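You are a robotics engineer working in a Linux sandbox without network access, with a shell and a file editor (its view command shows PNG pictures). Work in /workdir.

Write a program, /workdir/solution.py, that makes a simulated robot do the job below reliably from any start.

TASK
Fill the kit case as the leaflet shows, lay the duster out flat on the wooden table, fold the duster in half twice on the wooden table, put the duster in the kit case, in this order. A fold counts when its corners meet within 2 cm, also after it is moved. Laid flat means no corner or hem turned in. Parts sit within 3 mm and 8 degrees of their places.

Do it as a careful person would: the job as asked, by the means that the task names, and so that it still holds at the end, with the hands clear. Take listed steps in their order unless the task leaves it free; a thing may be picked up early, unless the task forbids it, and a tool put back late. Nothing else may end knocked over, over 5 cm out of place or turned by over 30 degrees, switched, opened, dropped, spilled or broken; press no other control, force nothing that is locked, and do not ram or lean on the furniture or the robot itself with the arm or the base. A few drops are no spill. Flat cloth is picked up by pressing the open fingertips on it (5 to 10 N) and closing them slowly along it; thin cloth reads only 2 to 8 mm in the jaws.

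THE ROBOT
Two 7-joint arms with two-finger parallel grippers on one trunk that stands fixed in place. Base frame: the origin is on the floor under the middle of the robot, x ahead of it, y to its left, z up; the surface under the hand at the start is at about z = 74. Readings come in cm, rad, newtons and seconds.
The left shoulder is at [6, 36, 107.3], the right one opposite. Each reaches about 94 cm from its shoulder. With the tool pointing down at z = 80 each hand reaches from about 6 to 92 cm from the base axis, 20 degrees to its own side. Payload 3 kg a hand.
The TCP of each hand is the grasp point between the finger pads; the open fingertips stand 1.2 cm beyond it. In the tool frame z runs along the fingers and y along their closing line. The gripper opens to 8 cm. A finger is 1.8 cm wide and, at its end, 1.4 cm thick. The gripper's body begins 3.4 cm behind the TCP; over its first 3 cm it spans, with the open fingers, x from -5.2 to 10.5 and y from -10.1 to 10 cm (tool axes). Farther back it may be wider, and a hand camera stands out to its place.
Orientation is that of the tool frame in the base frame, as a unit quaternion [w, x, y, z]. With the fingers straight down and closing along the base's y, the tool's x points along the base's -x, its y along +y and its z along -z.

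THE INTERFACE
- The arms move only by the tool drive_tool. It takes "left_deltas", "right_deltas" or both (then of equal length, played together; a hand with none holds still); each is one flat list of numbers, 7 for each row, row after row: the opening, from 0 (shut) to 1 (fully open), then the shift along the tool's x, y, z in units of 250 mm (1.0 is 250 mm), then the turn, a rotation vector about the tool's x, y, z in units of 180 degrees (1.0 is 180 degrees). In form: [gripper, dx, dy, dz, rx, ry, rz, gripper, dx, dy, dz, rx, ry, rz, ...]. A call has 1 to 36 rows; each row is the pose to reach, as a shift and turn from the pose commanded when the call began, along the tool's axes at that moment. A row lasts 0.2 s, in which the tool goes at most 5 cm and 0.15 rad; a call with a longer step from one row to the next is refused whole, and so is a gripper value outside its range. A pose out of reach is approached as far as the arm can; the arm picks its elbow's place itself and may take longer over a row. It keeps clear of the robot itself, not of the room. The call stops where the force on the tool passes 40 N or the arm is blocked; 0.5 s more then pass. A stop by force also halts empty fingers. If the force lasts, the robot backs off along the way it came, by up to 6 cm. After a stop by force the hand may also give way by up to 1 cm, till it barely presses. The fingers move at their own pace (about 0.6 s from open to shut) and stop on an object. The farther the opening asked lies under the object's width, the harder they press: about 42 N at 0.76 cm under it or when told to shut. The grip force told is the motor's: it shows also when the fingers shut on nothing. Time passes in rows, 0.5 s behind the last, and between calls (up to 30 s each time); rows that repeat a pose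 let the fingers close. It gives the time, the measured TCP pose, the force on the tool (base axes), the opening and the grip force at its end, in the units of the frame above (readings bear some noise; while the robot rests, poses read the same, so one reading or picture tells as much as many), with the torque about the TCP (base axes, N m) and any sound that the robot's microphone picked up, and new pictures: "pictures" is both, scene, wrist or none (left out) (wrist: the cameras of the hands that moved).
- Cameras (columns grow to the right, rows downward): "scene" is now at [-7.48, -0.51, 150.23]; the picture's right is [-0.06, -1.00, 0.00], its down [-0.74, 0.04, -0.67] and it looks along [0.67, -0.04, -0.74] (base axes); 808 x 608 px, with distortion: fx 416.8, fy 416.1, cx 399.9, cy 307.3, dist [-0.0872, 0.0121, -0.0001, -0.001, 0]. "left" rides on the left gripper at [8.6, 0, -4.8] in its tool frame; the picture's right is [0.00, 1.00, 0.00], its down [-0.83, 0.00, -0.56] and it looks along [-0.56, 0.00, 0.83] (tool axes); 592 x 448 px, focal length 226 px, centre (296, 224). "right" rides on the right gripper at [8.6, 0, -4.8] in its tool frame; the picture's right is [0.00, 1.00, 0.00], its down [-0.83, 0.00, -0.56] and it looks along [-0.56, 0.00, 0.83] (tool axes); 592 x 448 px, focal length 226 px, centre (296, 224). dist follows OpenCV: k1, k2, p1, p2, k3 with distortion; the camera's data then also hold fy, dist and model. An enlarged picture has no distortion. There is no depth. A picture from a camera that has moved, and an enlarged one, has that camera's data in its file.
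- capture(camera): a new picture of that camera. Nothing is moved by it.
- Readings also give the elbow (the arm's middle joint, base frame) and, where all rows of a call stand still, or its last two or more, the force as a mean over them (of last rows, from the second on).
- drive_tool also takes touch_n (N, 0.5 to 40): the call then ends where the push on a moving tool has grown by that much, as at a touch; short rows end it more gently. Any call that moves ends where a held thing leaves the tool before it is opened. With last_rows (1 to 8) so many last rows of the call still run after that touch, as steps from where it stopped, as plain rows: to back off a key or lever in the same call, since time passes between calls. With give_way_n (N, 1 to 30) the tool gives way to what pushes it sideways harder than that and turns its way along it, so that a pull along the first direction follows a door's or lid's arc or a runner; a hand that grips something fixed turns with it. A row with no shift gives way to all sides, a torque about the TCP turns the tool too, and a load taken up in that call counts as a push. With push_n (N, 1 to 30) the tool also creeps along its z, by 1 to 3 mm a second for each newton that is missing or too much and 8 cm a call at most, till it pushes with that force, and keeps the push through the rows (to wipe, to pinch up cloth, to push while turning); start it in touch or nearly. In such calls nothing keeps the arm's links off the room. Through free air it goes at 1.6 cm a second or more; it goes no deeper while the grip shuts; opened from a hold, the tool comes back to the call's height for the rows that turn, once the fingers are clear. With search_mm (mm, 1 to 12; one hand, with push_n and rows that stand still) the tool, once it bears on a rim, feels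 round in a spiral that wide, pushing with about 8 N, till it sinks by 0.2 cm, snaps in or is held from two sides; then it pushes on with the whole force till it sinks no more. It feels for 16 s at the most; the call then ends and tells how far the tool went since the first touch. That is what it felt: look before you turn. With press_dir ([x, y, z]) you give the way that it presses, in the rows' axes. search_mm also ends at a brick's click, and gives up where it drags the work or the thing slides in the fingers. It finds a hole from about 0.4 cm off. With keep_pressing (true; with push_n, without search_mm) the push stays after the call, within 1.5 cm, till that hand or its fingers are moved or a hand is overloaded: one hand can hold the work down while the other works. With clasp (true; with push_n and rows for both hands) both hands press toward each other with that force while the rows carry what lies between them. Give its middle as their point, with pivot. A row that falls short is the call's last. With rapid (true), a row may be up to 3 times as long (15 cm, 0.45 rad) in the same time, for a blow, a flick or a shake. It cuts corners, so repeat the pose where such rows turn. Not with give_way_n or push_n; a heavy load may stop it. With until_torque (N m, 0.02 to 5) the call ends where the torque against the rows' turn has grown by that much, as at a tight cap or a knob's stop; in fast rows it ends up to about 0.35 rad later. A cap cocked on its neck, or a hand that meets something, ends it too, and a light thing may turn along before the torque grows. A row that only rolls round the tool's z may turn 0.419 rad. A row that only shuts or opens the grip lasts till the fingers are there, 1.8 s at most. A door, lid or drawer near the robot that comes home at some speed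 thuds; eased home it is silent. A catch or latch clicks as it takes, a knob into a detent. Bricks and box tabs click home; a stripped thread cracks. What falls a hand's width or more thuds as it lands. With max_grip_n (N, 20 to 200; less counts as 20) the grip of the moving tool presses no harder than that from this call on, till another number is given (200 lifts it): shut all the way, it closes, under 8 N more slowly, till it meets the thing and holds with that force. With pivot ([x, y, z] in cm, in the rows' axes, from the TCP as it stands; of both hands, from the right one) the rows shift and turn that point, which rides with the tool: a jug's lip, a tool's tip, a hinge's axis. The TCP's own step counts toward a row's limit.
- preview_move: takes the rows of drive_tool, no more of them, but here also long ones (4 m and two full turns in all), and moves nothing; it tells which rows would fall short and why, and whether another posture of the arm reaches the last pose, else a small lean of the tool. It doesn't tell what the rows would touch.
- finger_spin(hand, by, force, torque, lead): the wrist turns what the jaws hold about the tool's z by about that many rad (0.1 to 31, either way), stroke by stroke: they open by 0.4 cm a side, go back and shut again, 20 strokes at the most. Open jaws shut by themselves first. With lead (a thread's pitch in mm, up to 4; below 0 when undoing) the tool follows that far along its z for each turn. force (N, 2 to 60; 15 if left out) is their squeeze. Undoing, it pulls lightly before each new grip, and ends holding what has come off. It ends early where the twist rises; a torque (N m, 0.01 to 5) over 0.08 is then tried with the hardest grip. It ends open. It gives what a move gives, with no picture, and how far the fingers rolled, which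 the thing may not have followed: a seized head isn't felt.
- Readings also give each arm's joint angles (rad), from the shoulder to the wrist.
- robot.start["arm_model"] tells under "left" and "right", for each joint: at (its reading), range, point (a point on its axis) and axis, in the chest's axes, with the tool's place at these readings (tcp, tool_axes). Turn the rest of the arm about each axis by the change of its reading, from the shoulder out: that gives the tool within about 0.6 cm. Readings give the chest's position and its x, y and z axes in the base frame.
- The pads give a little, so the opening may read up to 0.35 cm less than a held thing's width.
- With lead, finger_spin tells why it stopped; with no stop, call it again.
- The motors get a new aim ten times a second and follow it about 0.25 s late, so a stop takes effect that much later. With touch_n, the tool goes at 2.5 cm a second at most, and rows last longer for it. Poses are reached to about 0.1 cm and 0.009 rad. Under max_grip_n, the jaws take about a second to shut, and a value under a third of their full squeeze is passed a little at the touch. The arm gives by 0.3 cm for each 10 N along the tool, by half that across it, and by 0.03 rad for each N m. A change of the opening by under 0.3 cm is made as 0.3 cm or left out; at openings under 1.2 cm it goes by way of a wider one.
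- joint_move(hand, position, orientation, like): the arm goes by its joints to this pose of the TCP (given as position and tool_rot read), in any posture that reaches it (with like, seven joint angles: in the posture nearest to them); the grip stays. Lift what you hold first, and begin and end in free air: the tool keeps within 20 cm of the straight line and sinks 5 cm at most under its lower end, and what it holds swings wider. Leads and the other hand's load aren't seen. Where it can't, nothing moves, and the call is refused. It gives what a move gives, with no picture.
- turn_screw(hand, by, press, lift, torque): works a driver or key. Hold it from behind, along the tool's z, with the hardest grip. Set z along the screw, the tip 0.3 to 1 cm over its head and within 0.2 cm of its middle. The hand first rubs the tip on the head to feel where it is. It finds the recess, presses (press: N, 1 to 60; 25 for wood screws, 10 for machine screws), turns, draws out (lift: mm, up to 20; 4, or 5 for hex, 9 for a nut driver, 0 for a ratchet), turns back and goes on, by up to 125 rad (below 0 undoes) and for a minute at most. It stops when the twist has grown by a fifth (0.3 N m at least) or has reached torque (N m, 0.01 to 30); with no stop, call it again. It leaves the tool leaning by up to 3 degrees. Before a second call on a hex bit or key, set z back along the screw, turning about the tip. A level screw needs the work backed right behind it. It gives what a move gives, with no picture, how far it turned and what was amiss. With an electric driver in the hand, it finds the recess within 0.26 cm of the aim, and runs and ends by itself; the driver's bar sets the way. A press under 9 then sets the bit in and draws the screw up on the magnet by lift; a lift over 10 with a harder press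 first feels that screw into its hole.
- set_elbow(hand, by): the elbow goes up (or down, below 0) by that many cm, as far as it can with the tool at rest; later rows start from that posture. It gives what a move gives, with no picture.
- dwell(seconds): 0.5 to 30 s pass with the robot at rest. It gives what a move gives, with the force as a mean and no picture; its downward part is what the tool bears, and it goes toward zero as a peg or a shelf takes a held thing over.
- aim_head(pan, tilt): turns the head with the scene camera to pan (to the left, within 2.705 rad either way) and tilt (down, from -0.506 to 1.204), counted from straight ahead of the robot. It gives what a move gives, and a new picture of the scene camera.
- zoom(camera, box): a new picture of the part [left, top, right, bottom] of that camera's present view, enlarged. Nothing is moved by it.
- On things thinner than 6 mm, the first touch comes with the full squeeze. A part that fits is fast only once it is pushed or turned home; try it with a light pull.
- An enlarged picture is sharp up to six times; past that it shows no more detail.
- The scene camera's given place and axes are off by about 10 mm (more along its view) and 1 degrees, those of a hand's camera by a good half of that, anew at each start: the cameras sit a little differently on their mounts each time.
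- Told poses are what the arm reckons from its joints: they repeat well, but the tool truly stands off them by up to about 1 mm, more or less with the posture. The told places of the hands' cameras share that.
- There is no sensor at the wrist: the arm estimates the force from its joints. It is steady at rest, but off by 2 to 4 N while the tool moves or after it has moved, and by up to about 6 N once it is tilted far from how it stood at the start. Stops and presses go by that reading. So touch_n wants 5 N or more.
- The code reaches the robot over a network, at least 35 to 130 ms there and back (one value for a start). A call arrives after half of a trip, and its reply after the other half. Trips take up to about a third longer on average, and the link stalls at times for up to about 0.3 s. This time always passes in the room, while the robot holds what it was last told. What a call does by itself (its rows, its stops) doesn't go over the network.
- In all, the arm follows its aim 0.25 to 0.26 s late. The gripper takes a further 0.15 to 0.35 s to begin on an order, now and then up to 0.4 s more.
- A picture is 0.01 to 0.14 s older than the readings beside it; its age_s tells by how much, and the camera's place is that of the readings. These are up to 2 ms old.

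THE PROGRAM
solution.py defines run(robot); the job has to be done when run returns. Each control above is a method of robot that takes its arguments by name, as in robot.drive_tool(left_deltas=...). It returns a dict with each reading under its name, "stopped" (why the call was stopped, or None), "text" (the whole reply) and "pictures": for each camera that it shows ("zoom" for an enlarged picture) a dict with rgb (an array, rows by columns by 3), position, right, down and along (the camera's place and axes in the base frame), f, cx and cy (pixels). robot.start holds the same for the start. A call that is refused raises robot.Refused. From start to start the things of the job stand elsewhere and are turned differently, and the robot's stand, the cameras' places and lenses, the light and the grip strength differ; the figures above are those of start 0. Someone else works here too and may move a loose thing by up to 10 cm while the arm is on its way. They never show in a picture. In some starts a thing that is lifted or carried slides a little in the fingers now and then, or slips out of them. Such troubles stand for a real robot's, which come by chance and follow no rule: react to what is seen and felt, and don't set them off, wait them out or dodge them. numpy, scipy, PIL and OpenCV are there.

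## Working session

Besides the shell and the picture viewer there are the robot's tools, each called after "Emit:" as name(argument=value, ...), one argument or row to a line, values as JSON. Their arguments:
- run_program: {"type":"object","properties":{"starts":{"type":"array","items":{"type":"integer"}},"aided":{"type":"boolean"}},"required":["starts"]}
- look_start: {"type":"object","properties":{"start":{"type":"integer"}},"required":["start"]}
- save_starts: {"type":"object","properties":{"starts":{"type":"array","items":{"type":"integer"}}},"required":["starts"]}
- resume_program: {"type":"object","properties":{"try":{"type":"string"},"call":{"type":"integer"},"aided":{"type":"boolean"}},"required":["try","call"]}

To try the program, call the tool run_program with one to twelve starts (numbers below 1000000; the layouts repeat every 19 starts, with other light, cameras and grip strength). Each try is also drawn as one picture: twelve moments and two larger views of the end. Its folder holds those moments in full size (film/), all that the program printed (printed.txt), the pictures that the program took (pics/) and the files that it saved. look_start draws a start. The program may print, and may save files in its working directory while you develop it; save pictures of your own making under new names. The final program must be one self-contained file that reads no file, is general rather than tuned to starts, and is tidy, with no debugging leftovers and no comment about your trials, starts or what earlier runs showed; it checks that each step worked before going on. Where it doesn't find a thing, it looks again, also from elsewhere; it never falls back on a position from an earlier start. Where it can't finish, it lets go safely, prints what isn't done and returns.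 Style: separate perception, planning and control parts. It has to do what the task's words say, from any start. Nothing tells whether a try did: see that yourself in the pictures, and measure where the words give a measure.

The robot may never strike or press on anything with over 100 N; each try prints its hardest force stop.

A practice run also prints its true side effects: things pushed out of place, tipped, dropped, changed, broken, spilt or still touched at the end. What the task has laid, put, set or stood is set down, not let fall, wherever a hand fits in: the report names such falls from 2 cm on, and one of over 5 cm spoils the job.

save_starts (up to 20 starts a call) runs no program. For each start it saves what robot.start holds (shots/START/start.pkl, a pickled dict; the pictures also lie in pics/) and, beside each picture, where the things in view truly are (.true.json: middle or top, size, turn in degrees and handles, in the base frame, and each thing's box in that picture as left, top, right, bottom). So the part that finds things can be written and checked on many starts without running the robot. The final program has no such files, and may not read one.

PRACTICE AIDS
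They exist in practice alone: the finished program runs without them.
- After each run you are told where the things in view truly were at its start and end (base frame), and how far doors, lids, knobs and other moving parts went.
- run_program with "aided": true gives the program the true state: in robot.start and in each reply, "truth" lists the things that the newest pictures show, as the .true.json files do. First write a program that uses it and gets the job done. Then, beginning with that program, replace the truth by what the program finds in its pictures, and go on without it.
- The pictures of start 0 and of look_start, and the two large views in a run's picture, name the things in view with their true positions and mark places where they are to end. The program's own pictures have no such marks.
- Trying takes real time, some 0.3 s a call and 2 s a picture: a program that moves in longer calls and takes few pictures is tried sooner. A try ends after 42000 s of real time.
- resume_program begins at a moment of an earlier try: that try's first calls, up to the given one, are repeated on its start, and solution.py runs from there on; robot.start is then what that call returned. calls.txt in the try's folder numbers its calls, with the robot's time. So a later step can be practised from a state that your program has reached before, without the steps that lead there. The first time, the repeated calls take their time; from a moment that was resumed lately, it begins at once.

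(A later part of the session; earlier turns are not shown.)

```bash
cd /workdir && cat src/a_geometry.py src/e_sheet.py src/k_arms.py src/z_run.py
```

```text
"""Fill the cleaning kit, lay the duster flat, fold it twice and put it in the case.

Lengths are in cm, angles in degrees, and places in the robot's base frame.
The file has four parts: geometry, perception, planning and control.
"""
import contextlib
import copy
import itertools

import cv2
import numpy as np
from scipy import ndimage, optimize, spatial
from scipy.spatial.transform import Rotation

# =====================================================================================
# Geometry
# =====================================================================================

TABLE_Z = 74.0
FINGERTIP = 1.2                      # the fingertips' reach beyond the TCP
HANDS = ("left", "right")
SIDE = {"left": 1.0, "right": -1.0}
UP = np.array([0.0, 0.0, 1.0])


def unit(v):
    v = np.asarray(v, float)
    return v / max(np.linalg.norm(v), 1e-9)


def dist(a, b):
    return float(np.linalg.norm(np.asarray(a, float) - np.asarray(b, float)))


def at(point, z):
    """The point with the same x and y at height z."""
    return np.array([point[0], point[1], z], float)


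def bearing(v):
    return float(np.degrees(np.arctan2(v[1], v[0])))


def heading(angle):
    return np.array([np.cos(np.radians(angle)), np.sin(np.radians(angle))])


def perp(v):
    return np.array([-v[1], v[0]], float)


def wrap(angle, period=360.0):
    return (angle + period / 2) % period - period / 2


def about(axis, angle):
    return Rotation.from_rotvec(unit(axis) * np.radians(angle)).as_matrix()


def turn_between(a, b):
    return Rotation.from_matrix(a.T @ b).as_rotvec()


def continued(before, turn):
    """The rotation vector `turn`, told the long way round if that goes on from `before`."""
    return min(turn, turn - 2 * np.pi * unit(turn), key=lambda other: dist(other, before))


class Pose:
    """The place and attitude of a tool.

    With no pitch and roll the fingers point down and the hand's camera looks toward the
    bearing `yaw`; the fingers close across that bearing. A positive pitch leans the hand
    away from its camera's side, and roll leans it along its closing line.
    """
    DOWN = np.diag([-1.0, 1.0, -1.0])

    def __init__(self, position, yaw=0.0, pitch=0.0, roll=0.0):
        self.position = np.array(position, float)
        self.angles = np.array([yaw, pitch, roll], float)
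        self.yaw = float(yaw)
        self.axes = Rotation.from_euler("ZYX", self.angles, degrees=True).as_matrix() @ self.DOWN

    @staticmethod
    def from_axes(position, axes):
        return Pose(position, *Rotation.from_matrix(axes @ Pose.DOWN).as_euler("ZYX", degrees=True))

    @staticmethod
    def read(reply, hand):
        w, x, y, z = reply[hand + "_tool_rot"]
        return Pose.from_axes(reply[hand + "_position"], Rotation.from_quat([x, y, z, w]).as_matrix())

    def moved_to(self, position):
        return Pose(position, *self.angles)

    def shifted(self, shift):
        return self.moved_to(self.position + shift)

    def raised_to(self, z):
        return self.moved_to(at(self.position, z))

    def turned(self, axis, angle):
        return Pose.from_axes(self.position, about(axis, angle) @ self.axes)

    def toward(self, other, share):
        return Pose(self.position + (other.position - self.position) * share,
                    *(self.angles + (other.angles - self.angles) * share))

    def place(self, local):
        return self.position + np.asarray(local, float) @ self.axes.T


DUSTER_SIDE = 33.3
OUTLINE_STEP = 0.25


class Tip:
    """A convex corner of the duster's outline; `crisp` if two hems lie flat and meet in it."""

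    def __init__(self, index, place, angle, inward, runs=(0.0, 0.0), crisp=False):
        self.index, self.place, self.angle, self.inward = index, place, angle, inward
        self.runs, self.crisp = runs, crisp

    def shifted(self, shift):
        return Tip(self.index, self.place + shift, self.angle, self.inward)


class Sheet:
    """The duster's outline as it is seen from above."""

    def __init__(self, plan, threshold):
        self.low, self.cell = plan.low, plan.cell
        blue = cv2.GaussianBlur(blueness(plan.rgb), (0, 0), 1) * plan.seen
        mask = ndimage.binary_opening(blue > threshold, iterations=2)
        mask = ndimage.binary_fill_holes(largest_patch(mask, blue > 0.33))
        self.area = mask.sum() * self.cell ** 2
        self.found = self.area > 60
        if not self.found:
            return
        self.middle = plan.places[mask].mean(0)
        self.inside = self.cell * np.where(mask, ndimage.distance_transform_edt(mask) - 0.5,
                                           0.5 - ndimage.distance_transform_edt(~mask))
        self.outline = self.trace(mask)
        self.tips = self.find_tips()

    def trace(self, mask):
        """Evenly spaced points round the mask, counter-clockwise."""
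        contours = cv2.findContours(np.uint8(mask), cv2.RETR_EXTERNAL, cv2.CHAIN_APPROX_NONE)[0]
        ring = self.low + self.cell * max(contours, key=len)[:, 0, ::-1]
        if cv2.contourArea(np.float32(ring), True) < 0:
            ring = ring[::-1]
        ring = ndimage.uniform_filter1d(ring, 3, axis=0, mode="wrap")
        way = np.r_[0, np.cumsum(np.linalg.norm(np.diff(ring, axis=0), axis=1))]
        steps = np.arange(0, way[-1], OUTLINE_STEP)
        return np.stack([np.interp(steps, way, ring[:, k]) for k in (0, 1)], 1)

    def depth(self, points):
        """How far points lie inside the outline."""
        cells = (np.asarray(points, float)[..., :2] - self.low) / self.cell
        return ndimage.map_coordinates(self.inside, np.moveaxis(np.atleast_2d(cells), -1, 0),
                                       order=1, cval=-9.0)

    def stretch(self, first, count):
        return self.outline[(first + np.sign(count) * np.arange(abs(count) + 1)) % len(self.outline)]

    @staticmethod
    def bulge(line):
        """How far a stretch of the outline strays from its chord."""
        return float(np.abs((line - line[0]) @ perp(unit(line[-1] - line[0]))).max())

    def straight_run(self, index, way):
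        count = 8
        while count < 150 and self.bulge(self.stretch(index, way * (count + 4))) < 0.8:
            count += 4
        return count * OUTLINE_STEP

    def find_tips(self, span=12):
        ahead, behind = (np.roll(self.outline, k, 0) - self.outline for k in (-span, span))
        angles = np.degrees(np.arctan2(behind[:, 1], behind[:, 0])
                            - np.arctan2(ahead[:, 1], ahead[:, 0])) % 360
        sharpest = ndimage.minimum_filter1d(angles, 2 * span + 1, mode="wrap")
        return [Tip(i, self.outline[i], angles[i], heading(bearing(ahead[i]) + angles[i] / 2),
                    (self.straight_run(i, -1), self.straight_run(i, 1)), self.is_crisp(i))
                for i in np.flatnonzero((angles == sharpest) & (angles < 140))]

    def is_crisp(self, index):
        sides = [self.stretch(index + 4 * way, 28 * way) for way in (-1, 1)]
        normals = [perp(unit(side[-6:].mean(0) - side[:6].mean(0))) for side in sides]
        across = [side @ normal for side, normal in zip(sides, normals)]
        apex = np.linalg.lstsq(normals, np.mean(across, axis=1), rcond=None)[0]
        return (max(np.abs(values - values.mean()).max() for values in across) < 0.19
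                and abs(normals[0] @ normals[1]) < 0.3 and dist(apex, self.outline[index]) < 0.55)

    def tip_near(self, point):
        return min(self.tips, key=lambda tip: dist(tip.place, point[:2]))

    def tip_at(self, index):
        """Any point of the outline, treated as a tip."""
        index %= len(self.outline)
        along = unit(self.stretch(index, 8)[-1] - self.stretch(index, -8)[-1])
        return Tip(index, self.outline[index], 180.0, perp(along))

    def quadrilateral(self):
        """The corners of the four straight lines that most of the outline follows.

        They run counter-clockwise from the far right one.
        """
        box = cv2.boxPoints(cv2.minAreaRect(np.float32(self.outline)))
        angles = wrap(bearing(box[1] - box[0]), 90) + np.array([0.0, 90, 180, 270])
        offsets = (self.outline @ heading(angles)).max(0)
        for _ in range(3):
            side = (self.outline @ heading(angles) - offsets).argmax(1)
            fit = optimize.least_squares(
                lambda q: np.r_[(self.outline * heading(q[4:][side]).T).sum(1) - q[side],
                                (q[4:] - angles) / 20],
                [*offsets, *angles], loss="soft_l1", f_scale=0.2).x
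            offsets, angles = fit[:4], fit[4:]
        return np.array([np.linalg.solve(heading(angles[[k - 1, k]]).T, offsets[[k - 1, k]])
                         for k in range(4)])

    def sides(self):
        corners = self.quadrilateral()
        return np.linalg.norm(corners - np.roll(corners, 1, 0), axis=1)

    def bluntness(self):
        """How far the outline keeps away from a corner of its four sides, at its worst."""
        return float(-self.depth(self.quadrilateral()).min())

    def shortfall(self):
        """How far the outline falls short of the duster's full spread, at its worst."""
        corners = self.quadrilateral()
        rim = np.linspace(corners, np.roll(corners, 1, 0), 20).reshape(-1, 2)
        return float(max(-self.depth(rim).min(), (DUSTER_SIDE - self.sides().min()) * 0.6))

    def is_half(self):
        """Whether the outline is that of the duster neatly folded once, along the table's edge."""
        return bool(np.abs(self.sides() - [16.5, DUSTER_SIDE] * 2).max() < 1.5 and 525 < self.area < 580)

    def is_quarter(self):
        """Whether the outline is that of the duster neatly folded twice."""
        return bool(np.abs(self.sides() - 16.5).max() < 1.8 and 255 < self.area < 302)


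# =====================================================================================
# Control
# =====================================================================================

class Unfinished(Exception):
    """A part of the job can't be done."""


class Arms:
    """Moves the hands through steps in the base frame and keeps the latest readings."""
    ROWS, ROW_TURN = 36, 7.2

    def __init__(self, robot):
        self.robot = robot
        self.readings = dict(robot.start)
        self.opening = {hand: self.width(hand) for hand in HANDS}
        self.obstacles = []
        self.stopped = None

    def pose(self, hand):
        return unwound(hand, Pose.read(self.readings, hand))

    def poses(self, hands=HANDS):
        return {hand: self.pose(hand) for hand in hands}

    def width(self, hand):
        return self.readings[hand + "_gripper_width"]

    def force(self, hand):
        return np.array(self.readings[hand + "_ft_force"])

    def is_at(self, step):
        return all(dist(self.pose(hand).position, pose.position) < 1.2
                   and np.linalg.norm(turn_between(self.pose(hand).axes, pose.axes)) < 0.06
                   for hand, pose in step.items())

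    def deltas(self, rows, openings):
        """The robot's form of steps, each with an opening for every hand."""
        deltas = {}
        for hand, now in self.poses(rows[0]).items():
            turn, deltas[hand + "_deltas"] = np.zeros(3), []
            for row, opening in zip(rows, openings):
                turn = continued(turn, turn_between(now.axes, row[hand].axes))
                deltas[hand + "_deltas"] += map(float, (
                    np.clip(opening[hand] / FULL_OPENING, 0, 1),
                    *(row[hand].position - now.position) @ now.axes / 25, *turn / np.pi))
        return deltas

    def send(self, rows, openings, **options):
        """Drives through short steps in one call; True unless it is stopped."""
        try:
            self.readings.update(self.robot.drive_tool(pictures="none", **self.deltas(rows, openings), **options))
        except self.robot.Refused as refusal:
            self.stopped = f"refused: {refusal}"
            return False
        self.opening.update(openings[-1])
        self.stopped = self.readings["stopped"]
        return not self.stopped

    def move(self, *steps, pace=4.5, opening=None, **options):
        """Takes the hands through steps, `pace` cm a row; True if they arrive.

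        The jaws go to `opening`, which may be a dict with a value for each hand.
        """
        hands = [hand for hand in HANDS if any(hand in step for step in steps)]
        for hand in hands:
            self.lift_elbow(hand)
        grip = {hand: self.opening[hand] if opening is None else opening for hand in hands}
        if isinstance(opening, dict):
            grip = {hand: opening[hand] for hand in hands}
        rows = interpolated(self.poses(hands), steps, pace, self.ROW_TURN)
        return all(self.follow(rows[first:first + self.ROWS], grip, options) for first in range(0, len(rows), self.ROWS))

    def follow(self, rows, grip, options):
        """Drives through short steps, and takes them up once more where an arm that touches nothing balks."""
        if not self.send(rows, [grip] * len(rows), **options):
            if "blocked" not in self.stopped or any(np.linalg.norm(self.force(hand)) > 10 for hand in grip):
                return False
            now = self.poses(grip)
            reached = np.argmin([sum(dist(row[hand].position, now[hand].position) for hand in grip) for row in rows])
            rest = interpolated(now, rows[reached:], 4.5, self.ROW_TURN)[:self.ROWS]
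            if not self.send(rest, [grip] * len(rest), **options):
                return False
        return self.is_at(rows[-1])

    def play(self, rows):
        """Drives through (step, opening) rows that lie close together; True unless that is stopped."""
        steps, openings = [self.poses(rows[0][0])], []
        for step, opening in rows:
            fine = interpolated(steps[-1], [step], 4.5, self.ROW_TURN)
            steps, openings = steps + fine, openings + [dict.fromkeys(step, opening)] * len(fine)
        return all(self.send(steps[1:][first:first + self.ROWS], openings[first:first + self.ROWS])
                   for first in range(0, len(openings), self.ROWS))

    def can_reach(self, steps):
        """Whether the robot can take the way through these steps."""
        rows = interpolated(self.poses(), steps, 40.0, 70.0)[:self.ROWS]
        try:
            reply = self.robot.preview_move(**self.deltas(rows, [self.opening] * len(rows)))
        except self.robot.Refused:
            return False
        return "fall short" not in reply["text"]

    def can_follow(self, steps):
        """Whether the way through these steps is clear of the room, and the robot can take it."""
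        moving = {hand for step in steps for hand in step}
        return all(arms_gap(step) > 0.5 and min(clearance(self.obstacles, step[hand], 0.0) for hand in moving) > 0.2
                   for step in interpolated(self.poses(), steps, 3.0, 10.0)[1:]) and self.can_reach(steps)

    def travel(self, goal, onward=(), opening=None):
        """Takes hands through free air to a step, one first if need be, provided they can go onward."""
        routes = [[goal]] + [[{hand: goal[hand]}, goal] for hand in goal if len(goal) > 1]
        route = next((route for route in routes if self.can_follow([*route, *onward])), None)
        return route is not None and self.move(*route, opening=opening)

    def lift_elbow(self, hand):
        """Brings an elbow back up that has wandered aside, so that it stays clear of the room."""
        pose = self.pose(hand)
        aside = perp(unit((pose.place([0, 0, -20.7]) - SHOULDER[hand])[:2]))
        if pose.position[2] > 81 and abs((self.readings[hand + "_elbow"] - SHOULDER[hand])[:2] @ aside) > 9:
            with contextlib.suppress(self.robot.Refused):
                self.readings.update(self.robot.set_elbow(hand=hand, by=20))

    def is_tangled(self, hand):
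        """Whether the upper arm or the forearm has rolled far from where it is with the elbow up."""
        joints = self.readings[hand + "_joint angles"]
        return max(abs(joints[2]), abs(joints[4])) > 1.2

    def untangle(self, hand, pose):
        """Takes an arm by its joints to a pose, with the elbow up and the wrist unwound."""
        azimuth = np.radians(bearing(pose.position - SHOULDER[hand])) * -SIDE[hand]
        roll = azimuth + np.radians(unwound(hand, pose).yaw) * SIDE[hand]
        x, y, z, w = Rotation.from_matrix(pose.axes).as_quat()
        with contextlib.suppress(self.robot.Refused):
            self.readings.update(self.robot.joint_move(
                hand=hand, position=pose.position.tolist(), orientation=[w, x, y, z],
                like=[azimuth, -0.5, 0.0, 2.5, 0.0, 1.1, roll]))

    def jaws(self, hands, opening, rows=1, **options):
        """Opens or shuts the fingers, evenly over so many rows."""
        return self.send([self.poses(hands)] * rows,
                         [{hand: self.opening[hand] + (opening - self.opening[hand]) * (k + 1) / rows
                           for hand in hands} for k in range(rows)], **options)

    def shift(self, hands, shift, **options):
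        return self.move({hand: self.pose(hand).shifted(shift) for hand in hands}, **options)

    def rise(self, hands, z, **options):
        """Lifts those hands straight up that are lower than z."""
        low = {hand: leaned_into_reach(hand, pose.raised_to(z)) for hand, pose in self.poses(hands).items()
               if pose.position[2] < z - 0.5}
        return not low or self.move(low, **options)


class Eyes:
    """Takes pictures with the hands' cameras, corrected for their mounts and colour casts."""

    def __init__(self, robot):
        self.robot = robot
        self.mount = {hand: np.zeros(6) for hand in HANDS}
        self.gains = {}

    def corrected(self, hand, data):
        picture = Picture.read(data).remounted(self.mount[hand])
        return picture.tinted(self.gains.setdefault(hand, wood_gains(picture)))

    def look(self, hand):
        return self.corrected(hand, self.robot.capture(camera=hand)["pictures"][hand])

    def enlarge(self, hand, picture, points, margin):
        """An enlarged picture of the points and their surroundings, which the present `picture` shows."""
        around = np.vstack([points + at(heading(angle) * margin * 1.4, 0) for angle in range(45, 360, 90)])
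        return self.corrected(hand, self.robot.zoom(camera=hand, box=picture.box_round(around))["pictures"]["zoom"])


def run(robot):
    place = Workplace(robot)
    jobs = {"filling the kit case": KitWork, "folding the duster and putting it in the case": DusterWork}
    try:
        place.survey()
        for name, work in list(jobs.items()):
            work(place).run()
            del jobs[name]
    except (Unfinished, robot.Refused) as trouble:
        print(f"Not done: {', '.join(jobs)} ({trouble}).")
    place.stand_clear()
```

```bash
cd /workdir && cat src/m_place.py src/n_kit.py src/i_plan_kit.py
```

```text
class Workplace:
    """The robot at its table: surveys it, and takes the hands about it."""
    LOOKOUTS = ((40, -34), (52, -18), (50, -48))
    RACK_VIEWS = {"right": ((-4, 2, 94, 0, 10), (-6, -2, 100, 70, 10), (-6, 3, 100, -80, 10)),
                  "left": ((-12, 20, 104, -30, 0), (-8, 24, 108, -90, 0), (-6, 24, 104, -140, 0))}
    CASE_VIEWS = ((6, -6, -90), (-3, -11, 0), (16, -6, -60), (-3, 16, 0), (-12, 0, -90))

    def __init__(self, robot):
        self.arms, self.eyes = Arms(robot), Eyes(robot)
        self.case = self.table = None

    # ---- getting about

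    def park(self, hand):
        """A pose in which a hand is out of the other's way and view."""
        if hand == "left":
            return Pose((34, 42, 112))
        return Pose((28, -42 if self.case is None else self.case.middle[1] - 13, 114))

    def make_room_for(self, hand):
        other = HANDS[1 - HANDS.index(hand)]
        if not self.arms.is_at({other: self.park(other)}):
            self.go({other: self.park(other)})

    def go(self, goal, onward=(), opening=None):
        """Takes hands to a step by a free way: directly, from above, or from their parking places."""
        arms = self.arms
        over = {hand: leaned_into_reach(hand, pose.raised_to(max(pose.position[2], 104)))
                for hand, pose in goal.items()}
        arms.rise(goal, min(88, *(pose.position[2] for pose in goal.values())))
        if arms.travel(goal, onward, opening):
            return True
        for retreat in (False, True):
            arms.rise(goal, 104)
            for hand in goal if retreat else ():
                arms.travel({hand: self.park(hand)})
                arms.untangle(hand, self.park(hand))
            if arms.travel(over, [goal, *onward], opening) and arms.move(goal):
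                return True
        return False

    def approach(self, step, opening, height=84):
        """Takes open hands down on a step from above."""
        above, near = ({hand: pose.raised_to(z(pose)) for hand, pose in step.items()}
                       for z in (lambda pose: height, lambda pose: pose.position[2] + 2.5))
        return (self.go(above, [step], opening) and self.arms.move(near, pace=3.0)
                and self.arms.move(step, pace=1.3))

    def hop(self, goal, opening=None):
        """Takes the right hand over the things on the table to a pose; True if it arrives."""
        start, middle = self.arms.pose("right"), self.case.place([-3, -4])
        for height in (94, 104):
            up, down = ([leaned_into_reach("right", higher) for higher in climb(
                self.table, pose, height - pose.position[2]) if pose.position[2] < height] for pose in (start, goal))
            leaving, coming = (leaned_into_reach("right", pose.moved_to(at(middle, height))) for pose in (start, goal))
            for detour in ([], [leaving], [coming], [leaving, coming]):
                steps = [{"right": pose} for pose in (*up, *detour, *down[::-1], goal)]
                if self.arms.can_follow(steps):
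                    return self.arms.move(*steps, opening=opening)
        return False

    def stand_clear(self):
        """Sets down by touch what a hand may still hold, and takes both hands up."""
        arms = self.arms
        for hand in HANDS:
            if arms.opening[hand] == 0 and arms.width(hand) > 0.08:
                arms.move({hand: resting(arms.pose(hand), FULL_OPENING, TABLE_Z + 0.5)}, pace=0.5, touch_n=6)
                arms.jaws([hand], min(arms.width(hand) + 2.5, FULL_OPENING))
        arms.rise(HANDS, 96, pace=2.0)

    # ---- surveying

    def case_views(self):
        """Pictures of the case and its surroundings, from one side after another."""
        for x, y, yaw in self.CASE_VIEWS:
            if self.hop(pulled_into_reach("right", Pose(self.case.place([x, y], 109), yaw, 5)), FULL_OPENING):
                yield self.eyes.look("right")

    def remeasure_case(self, picture, empty):
        """Takes up the place of the case from a picture; False if that doesn't show it."""
        rough, match = match_outline(picture.above_fingers(), self.case)
        case = match > 0.55 and refine_case(self.eyes.enlarge("right", picture, rough.rack_corners(), 1.0), rough, empty)
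        self.case = case or self.case
        return bool(case)

    def find_case(self):
        for x, y in self.LOOKOUTS:
            self.go({"left": self.park("left"), "right": Pose((x, y, 114))})
            case, match = match_rack(self.eyes.look("right"), (x - 5, y - 41), (x + 60, y + 34),
                                     0.25, range(-30, 31, 5))
            if match > 0.7:
                return case
        raise Unfinished("the kit case can't be found")

    def overview(self):
        """Pictures of the whole table from both hands."""
        x, y = self.case.middle
        self.go({"left": Pose((x - 3, y + 45, 116), 0, 5),
                 "right": pulled_into_reach("right", Pose((x, y + 3, 112), 0, 10))})
        return {hand: self.eyes.look(hand) for hand in HANDS}

    def rack_views(self, hand):
        """Traced pictures of the empty rack from several sides."""
        views = []
        self.make_room_for(hand)
        for x, y, z, yaw, pitch in self.RACK_VIEWS[hand]:
            pose = Pose(self.case.place([ROW_X + x, y], z), yaw, pitch)
            self.arms.move({hand: pulled_into_reach(hand, pose)})
            views.append(self.rack_view(hand, self.eyes.look(hand)))
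        return views

    def rack_view(self, hand, picture):
        picture = self.eyes.enlarge(hand, picture, self.case.rack_corners(), 2.0)
        return picture, trace_rack(picture, self.case)

    def survey(self):
        """Finds the case and the table, and how the cameras sit on the hands."""
        for _ in range(3):
            self.eyes.mount = {hand: np.zeros(6) for hand in HANDS}
            self.case = self.find_case()
            overview = self.overview()
            views = {"right": [self.rack_view("right", overview["right"])] + self.rack_views("right"),
                     "left": self.rack_views("left")}
            views = {hand: [view for view in views[hand] if view[1]] for hand in HANDS}
            if len(views["right"]) < 3 or len(views["left"]) < 2:
                continue
            right, self.case, misfit = calibrate(views["right"], self.case)
            left, _, other_misfit = calibrate(views["left"], self.case, fixed=True)
            self.eyes.mount = {"left": left, "right": right}
            self.table = Table([overview[hand].remounted(self.eyes.mount[hand]) for hand in HANDS])
            if self.table.found and max(misfit, other_misfit) < 0.04:
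                self.arms.obstacles = fixtures(self.table) + case_solids(self.case)
                return
        raise Unfinished("the table and the case can't be measured")


class KitWork:
    """Stands the parts in their sockets, in the order of the leaflet's steps."""
    GRIP_FORCE = 25
    FOUND, SURE = 0.4, 0.58          # matches from which a part is looked at closely, and no longer sought

    def __init__(self, place):
        self.place, self.arms, self.eyes, self.table = place, place.arms, place.eyes, place.table
        self.loose, self.seated = {}, []
        self.failed = []             # grasps that didn't bring up their part
        self.grip = None             # the part in the hand and the hand's pose, when it was taken

    def planner(self, kind=None):
        """A planner for the table as it was last seen; the arm keeps clear of all but the part of this kind."""
        planner = KitPlanner(self.table, self.place.case, list(self.loose.values()), self.seated, self.failed)
        self.arms.obstacles = planner.obstacles(kind)
        return planner

    def empty_sockets(self):
        return [kind.name for kind in KINDS if kind not in self.seated]

    # ---- looking

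    def find_parts(self, thorough):
        """Looks from one side after another till the case and the loose parts are found."""
        best = {kind: (None, self.FOUND) for kind in KINDS if kind not in self.seated}
        measured = False
        for picture in self.place.case_views():
            measured = measured or self.place.remeasure_case(picture, self.empty_sockets())
            for kind, lying in itertools.product(best, (False, True)):
                if best[kind][1] < self.SURE or thorough:
                    found = find_part(picture.above_fingers(), kind, self.table, self.place.case, lying)
                    best[kind] = max(best[kind], found, key=lambda pair: pair[1])
            if measured and not thorough and all(match > self.SURE for _, match in best.values()):
                break
        if not measured:
            raise Unfinished("the kit case can't be found again")
        self.loose = {kind: part for kind, (part, _) in best.items() if part}

    def look_closely(self, expected):
        """The part as an enlarged picture shows it near where it is expected, and its match."""
        return find_near(self.eyes.enlarge("right", self.eyes.look("right"), expected.corners(), 1.5), expected)

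    def aim(self, plan):
        """Takes the open hand above the part; returns the plan corrected by a close look, or None."""
        for _ in range(3):
            if not (plan and self.place.hop(climb(self.table, plan.grasp, EXIT)[-1], plan.opening)):
                break
            part, match = self.look_closely(plan.part)
            if match < (self.FOUND if part.tilt < 45 else 0.25):
                break
            self.loose[part.kind] = part
            planner = self.planner(part.kind)
            if planner.allows(plan.corrected(part)):
                return plan.corrected(part)
            plan = planner.transfer(part) if plan.in_socket else planner.best_transfer(
                part, planner.grasps(part), [plan.goal])[1]
        return None

    # ---- taking and letting go

    def follow(self, poses, **options):
        return self.arms.move(*({"right": pose} for pose in poses), **options)

    def held(self):
        """The part in the hand, where it should be now."""
        part, pose = self.grip
        return part.carried(pose, self.arms.pose("right"))

    def holds(self):
        return self.arms.opening["right"] == 0 and self.arms.width("right") > 1.0

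    def withdraw(self):
        return self.follow(climb(self.table, self.arms.pose("right"), EXIT), pace=1.6)

    def take(self, plan):
        """Comes down on the part, grips it and lifts it clear of the others; True if the hand holds it."""
        arms, way = self.arms, climb(self.table, plan.grasp, EXIT)[::-1]
        if self.follow(way, pace=2.0):
            self.follow([plan.grasp], pace=0.5, touch_n=8)
        if dist(arms.pose("right").position, plan.grasp.position) < 1.0:
            arms.jaws(["right"], 0.0, max_grip_n=self.GRIP_FORCE)
            if abs(arms.width("right") - plan.width) < 0.5:
                self.grip = plan.part.gripped(arms.pose("right")), arms.pose("right")
                self.withdraw()
                return self.holds()
            arms.jaws(["right"], plan.opening)
        self.failed.append(plan.grasp)
        self.withdraw()
        return False

    def let_go(self):
        self.arms.jaws(["right"], min(self.arms.width("right") + 0.9, FULL_OPENING))
        self.grip = None
        self.withdraw()

    # ---- putting down

    def hover(self, goal):
        """Brings the held part above its goal; True if it is still in the hand there."""
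        return self.place.hop(self.held().bring(self.arms.pose("right"), goal).shifted(UP * 7.1)) and self.holds()

    def lower(self, goal, floor):
        """Lowers the held part toward its goal, from a little above `floor` on by touch."""
        put = self.held().bring(self.arms.pose("right"), goal)
        self.follow([put.shifted(UP * (floor + 2.2 - goal.foot[2]))], pace=1.5)
        self.follow([put.shifted(UP * -0.6)], pace=0.25, touch_n=6)

    def push(self, force, **options):
        now = self.arms.poses(["right"])
        self.arms.send([now] * 6, [{"right": 0.0}] * 6, push_n=force, press_dir=(-UP @ now["right"].axes).tolist(),
                       **options)

    def insert(self, goal):
        """Puts the held part in its socket, and pushes it home; False if it doesn't go in."""
        planner, empty = self.planner(goal.kind), self.empty_sockets()
        if not self.hover(goal):
            return False
        picture = self.eyes.enlarge("right", self.eyes.look("right"), self.place.case.rack_corners(), 0.8)
        case = refine_case(picture, self.place.case, empty)
        if not case or dist(case.middle, self.place.case.middle) > 0.8:
            return False
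        self.place.case = case
        goal = self.planner(goal.kind).seat(goal.kind, bearing(goal.axes[:, 0]) - planner.case.yaw)
        self.lower(goal, RACK_Z)
        if self.held().foot[2] > RACK_Z - 0.2:
            self.push(8, search_mm=4)
        for force in (12, 30):
            if SOCKET_Z + 0.12 < self.held().foot[2] < RACK_Z - 0.2:
                self.push(force)
        if self.held().foot[2] > RACK_Z - 0.7:
            self.withdraw()
            return False
        self.let_go()
        return self.press_home(goal)

    def press_home(self, part):
        """Feels for the top of a part in its socket, and presses on it if it stands proud; True if it is home."""
        arms = self.arms
        home = Pose(part.place([0, 0, part.kind.height + FINGERTIP]), arms.pose("right").yaw)
        if not self.follow([home.shifted(UP * 3.2)], pace=2.0, opening=0.0):
            return False
        self.follow([home.shifted(UP * -0.5)], pace=0.25, touch_n=6)
        for force in (15, 30):
            if 0.2 < arms.pose("right").position[2] - home.position[2] < 2.0:
                self.push(force)
        proud = arms.pose("right").position[2] - home.position[2]
        self.withdraw()
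        return abs(proud) < 0.3

    def set_down(self, goal):
        """Stands the held part on the table."""
        if self.hover(goal):
            self.lower(goal, TABLE_Z)
            self.let_go()

    def set_aside(self):
        """Stands the held part on a spare spot."""
        planner = self.planner(self.held().kind)
        plan = planner.best_transfer(self.held(), [(0.0, self.arms.pose("right"))], planner.spare_goals(self.held()))[1]
        if plan:
            self.set_down(plan.goal)

    # ---- the whole

    def fit(self, kind):
        """Gets one part into its socket."""
        thorough = False
        for _ in range(8):
            self.planner()
            self.find_parts(thorough)
            part, planner = self.loose.get(kind), self.planner()
            plan = self.aim(planner.transfer(part) or planner.make_way_for(part)) if part else None
            thorough = not plan
            if not (plan and self.take(plan)):
                continue
            if not plan.in_socket:
                self.set_down(plan.goal)
            elif self.insert(plan.goal):
                self.seated.append(kind)
                del self.loose[kind]
                return
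            if self.holds():
                self.set_aside()
            if self.holds():
                break
        raise Unfinished(f"the {kind.name} is not in its socket")

    def run(self):
        self.place.make_room_for("right")
        for kind in KINDS:
            self.fit(kind)


EXIT = 9.5                           # how far a part is lifted, to clear the others


def part_solid(part):
    if part.kind.round and part.tilt < 10:
        return Post(part.foot, part.kind.half[0], part.foot[2] + part.kind.height)
    return Solid.box(part.middle, [*part.kind.half, part.kind.height / 2], part.axes)


def climb(table, pose, up):
    """Poses that lead up from a pose, and away from the wall as far as the window sill needs."""
    poses = []
    for height in np.linspace(0, up, max(int(np.ceil(up / 3.2)), 1) + 1)[1:]:
        _, y, z = pose.shifted(UP * height).place(HAND_BODY).T
        nearest = y[z > SILL_HEIGHTS[0] - 1].min(initial=np.inf)
        poses.append(pose.shifted([0, max(table.right + SILL_DEPTH + 1 - nearest, 0), height]))
    return poses


class Transfer:
    """A plan to take a part with the hand at `grasp`, and to bring it to `goal`."""
    MARGIN = 1.8                     # how much wider than the part the fingers come down on it

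    def __init__(self, part, grasp, goal=None):
        self.part, self.grasp, self.goal = part, grasp, goal
        self.in_socket = goal is not None and goal.tilt < 45 and goal.foot[2] > TRAY_Z + 0.5
        self.width = part.width(grasp.axes[:, 1])
        off_centre = abs(grasp.axes[:, 1] @ np.cross(part.axes[:, 2], np.cross(grasp.position - part.foot,
                                                                               part.axes[:, 2])))
        self.opening = min(self.width + self.MARGIN + 2 * off_centre, FULL_OPENING)

    def corrected(self, part):
        """The same plan for the part where it really is."""
        return Transfer(part, self.part.bring(self.grasp, part), self.goal)


class KitPlanner:
    """Works out how the right hand takes a part and brings it to its socket."""
    PITCHES = (0, -8, -15, -22, -30, -38, 10, 20, 32, 44)
    ROOMY = 1.6                      # more clearance than this is of no further use

    def __init__(self, table, case, loose, seated, failed):
        self.table, self.case, self.loose, self.failed = table, case, loose, failed
        self.parts = loose + [self.seat(kind) for kind in seated]

    def seat(self, kind, turn=0.0):
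        """The part as it stands in its socket."""
        return Part(kind, self.case.socket(kind.name, SOCKET_Z), about(UP, self.case.yaw + turn))

    def seats(self, kind):
        return [self.seat(kind, turn) for turn in range(0, 360, 30 if kind.round else 180)]

    def obstacles(self, kind=None):
        return fixtures(self.table) + case_solids(self.case) + [
            part_solid(part) for part in self.parts if part.kind is not kind]

    def cost(self, obstacles, pose, opening):
        """How awkward it is to come down to a pose; infinite if the hand doesn't fit."""
        if not (reaches("right", pose) and reaches("right", pose.shifted(UP * EXIT))):
            return np.inf
        room = min(clearance(obstacles, pose, opening), self.ROOMY)
        for higher in climb(self.table, pose, EXIT) if room > 0.25 else ():
            _, aside, up = higher.position - pose.position
            room = min(room, clearance(obstacles, higher, opening), 0.9 + up / 4 - aside)
        tried = sum(dist(pose.position, other.position) < 1 and dist(pose.axes, other.axes) < 0.1
                    for other in self.failed)
        return np.inf if room < 0.25 else 3 * (self.ROOMY - room) ** 2 + strain("right", pose) + 4 * tried

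    def allows(self, plan):
        return self.cost(self.obstacles(plan.part.kind), plan.grasp, plan.opening) < np.inf

    def grasp_choices(self, part):
        """For each way of holding a standing part, (cost, pose) of the grasps that give it."""
        kind, yaw = part.kind, bearing(part.axes[:, 0])
        rolls = (0,) if 46 < dist(part.foot[:2], SHOULDER["right"][:2]) < 74 else (0, -9, 9)
        for pitch, height in itertools.product(self.PITCHES, kind.grips):
            site, cost = part.place([0, 0, height]), abs(pitch) / 25 + (height - kind.grips[0]) / 3
            lean = np.radians(pitch)
            if (kind.height - height) * np.cos(lean) + 0.8 * abs(np.sin(lean)) > 3.05:
                continue
            elif kind.round:
                yield [(cost + abs(roll) / 4, Pose(site, turn, pitch, roll))
                       for turn in range(0, 360, 15) for roll in rolls]
            else:
                for (more, skew), flip in itertools.product(((0, 90), (0.5, 0), (2, 72), (2, 108)), (0, 180)):
                    yield [(cost + more, Pose(site, yaw + skew + flip, pitch))]

    def lying_choices(self, part):
        """The same for a part that lies. A hand that leans toward its top can stand it up."""
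        kind, yaw = part.kind, bearing(part.axes[:, 2])
        heights = (kind.height - 1.2, kind.height - 2.4, kind.height / 2)
        for pitch, height, flip in itertools.product((0, -20, 20, 32, 44), heights, (0, 180)):
            site = part.place([0, 0, height])
            aside = np.cross(UP, part.axes[:, 2]) * (FULL_OPENING - Transfer.MARGIN - 2 * kind.half[0]) / 2
            poses = [(abs(skew) / 9 + abs(shift) + abs(roll) / 6,
                      Pose(site + aside * shift, yaw + flip + skew, pitch, roll))
                     for skew, shift, roll in ((0, 0, 0), (-18, 0, 0), (18, 0, 0), (0, -1, 0), (0, 1, 0),
                                               *itertools.product([0], (-1, 1), (-12, 12) if kind.round else ()))]
            yield [(cost + abs(pitch) / 50, max(pose, resting(pose, 5.0, self.case.floor(site) + 0.2),
                                                key=lambda pose: pose.position[2])) for cost, pose in poses]

    def grasps(self, part):
        """(cost, pose) of the best grasp for each way in which the hand can hold the part."""
        obstacles = self.obstacles(part.kind)
        best = (min(((cost + self.cost(obstacles, pose, Transfer(part, pose).opening), pose)
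                     for cost, pose in choices), key=lambda choice: choice[0])
                for choices in (self.lying_choices if part.tilt > 45 else self.grasp_choices)(part))
        return [(cost, pose) for cost, pose in best if cost < np.inf]

    def spare_goals(self, part, lying=False):
        """The part at each free spot beside the case, in the attitudes in which it may be left there."""
        kind = part.kind
        spots = [self.case.place([x, CASE_HALF[1] + y], TABLE_Z) for x, y in ((0, 9), (-7, 9), (0, 15), (-7, 17))]
        spots = [spot for spot in spots
                 if all(dist(spot[:2], other.middle[:2]) > 7 for other in self.loose if other.kind is not kind)]
        if lying:
            turned = [part.turned(about(UP, yaw - bearing(part.axes[:, 2])), part.middle) for yaw in (0, 30)]
            return [goal.shifted(spot + UP * (part.middle[2] - self.case.floor(part.middle)) - goal.middle)
                    for goal in turned for spot in spots[2:]]
        return [goal.shifted(spot - goal.foot) for goal in self.seats(kind) for spot in spots]

    def best_transfer(self, part, grasps, goals):
        """(cost, plan) of the least awkward transfer to one of the goals."""
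        obstacles, best = self.obstacles(part.kind), (np.inf, None)
        for (cost, grasp), goal in itertools.product(sorted(grasps, key=lambda choice: choice[0]), goals):
            if part.gripped(grasp).axes[:, 2] @ -grasp.axes[:, 2] < 0.3 and goal.tilt < 45:
                continue             # the hand would have to lie level
            plan, put = Transfer(part, grasp, goal), part.gripped(grasp).bring(grasp, goal)
            cost += abs(wrist_turn("right", put) - wrist_turn("right", grasp)) / 400
            if cost < best[0]:
                best = min(best, (cost + self.cost(obstacles, put, plan.width + 0.8), plan), key=lambda pair: pair[0])
        return best

    def transfer(self, part):
        """The plan that brings the part to its socket, or else to a spot where it is easier to take."""
        grasps = self.grasps(part)
        cost, plan = self.best_transfer(part, grasps, self.seats(part.kind) if part.tilt < 45 else [])
        other_cost, other = self.best_transfer(part, grasps, self.spare_goals(part) if cost > 5 else [])
        if other_cost + 3 < cost:
            return other
        return plan or self.best_transfer(part, grasps, self.spare_goals(part, True) if part.tilt > 45 else [])[1]

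    def make_way_for(self, part):
        """The plan that takes the nearest neighbour of a part that is hemmed in to a spare spot, or None."""
        neighbours = cheapest((dist(other.middle, part.middle), other) for other in self.loose if other is not part)
        return next(filter(None, (self.best_transfer(other, self.grasps(other), self.spare_goals(other))[1]
                                  for other in neighbours if dist(other.middle, part.middle) < 16)), None)
```

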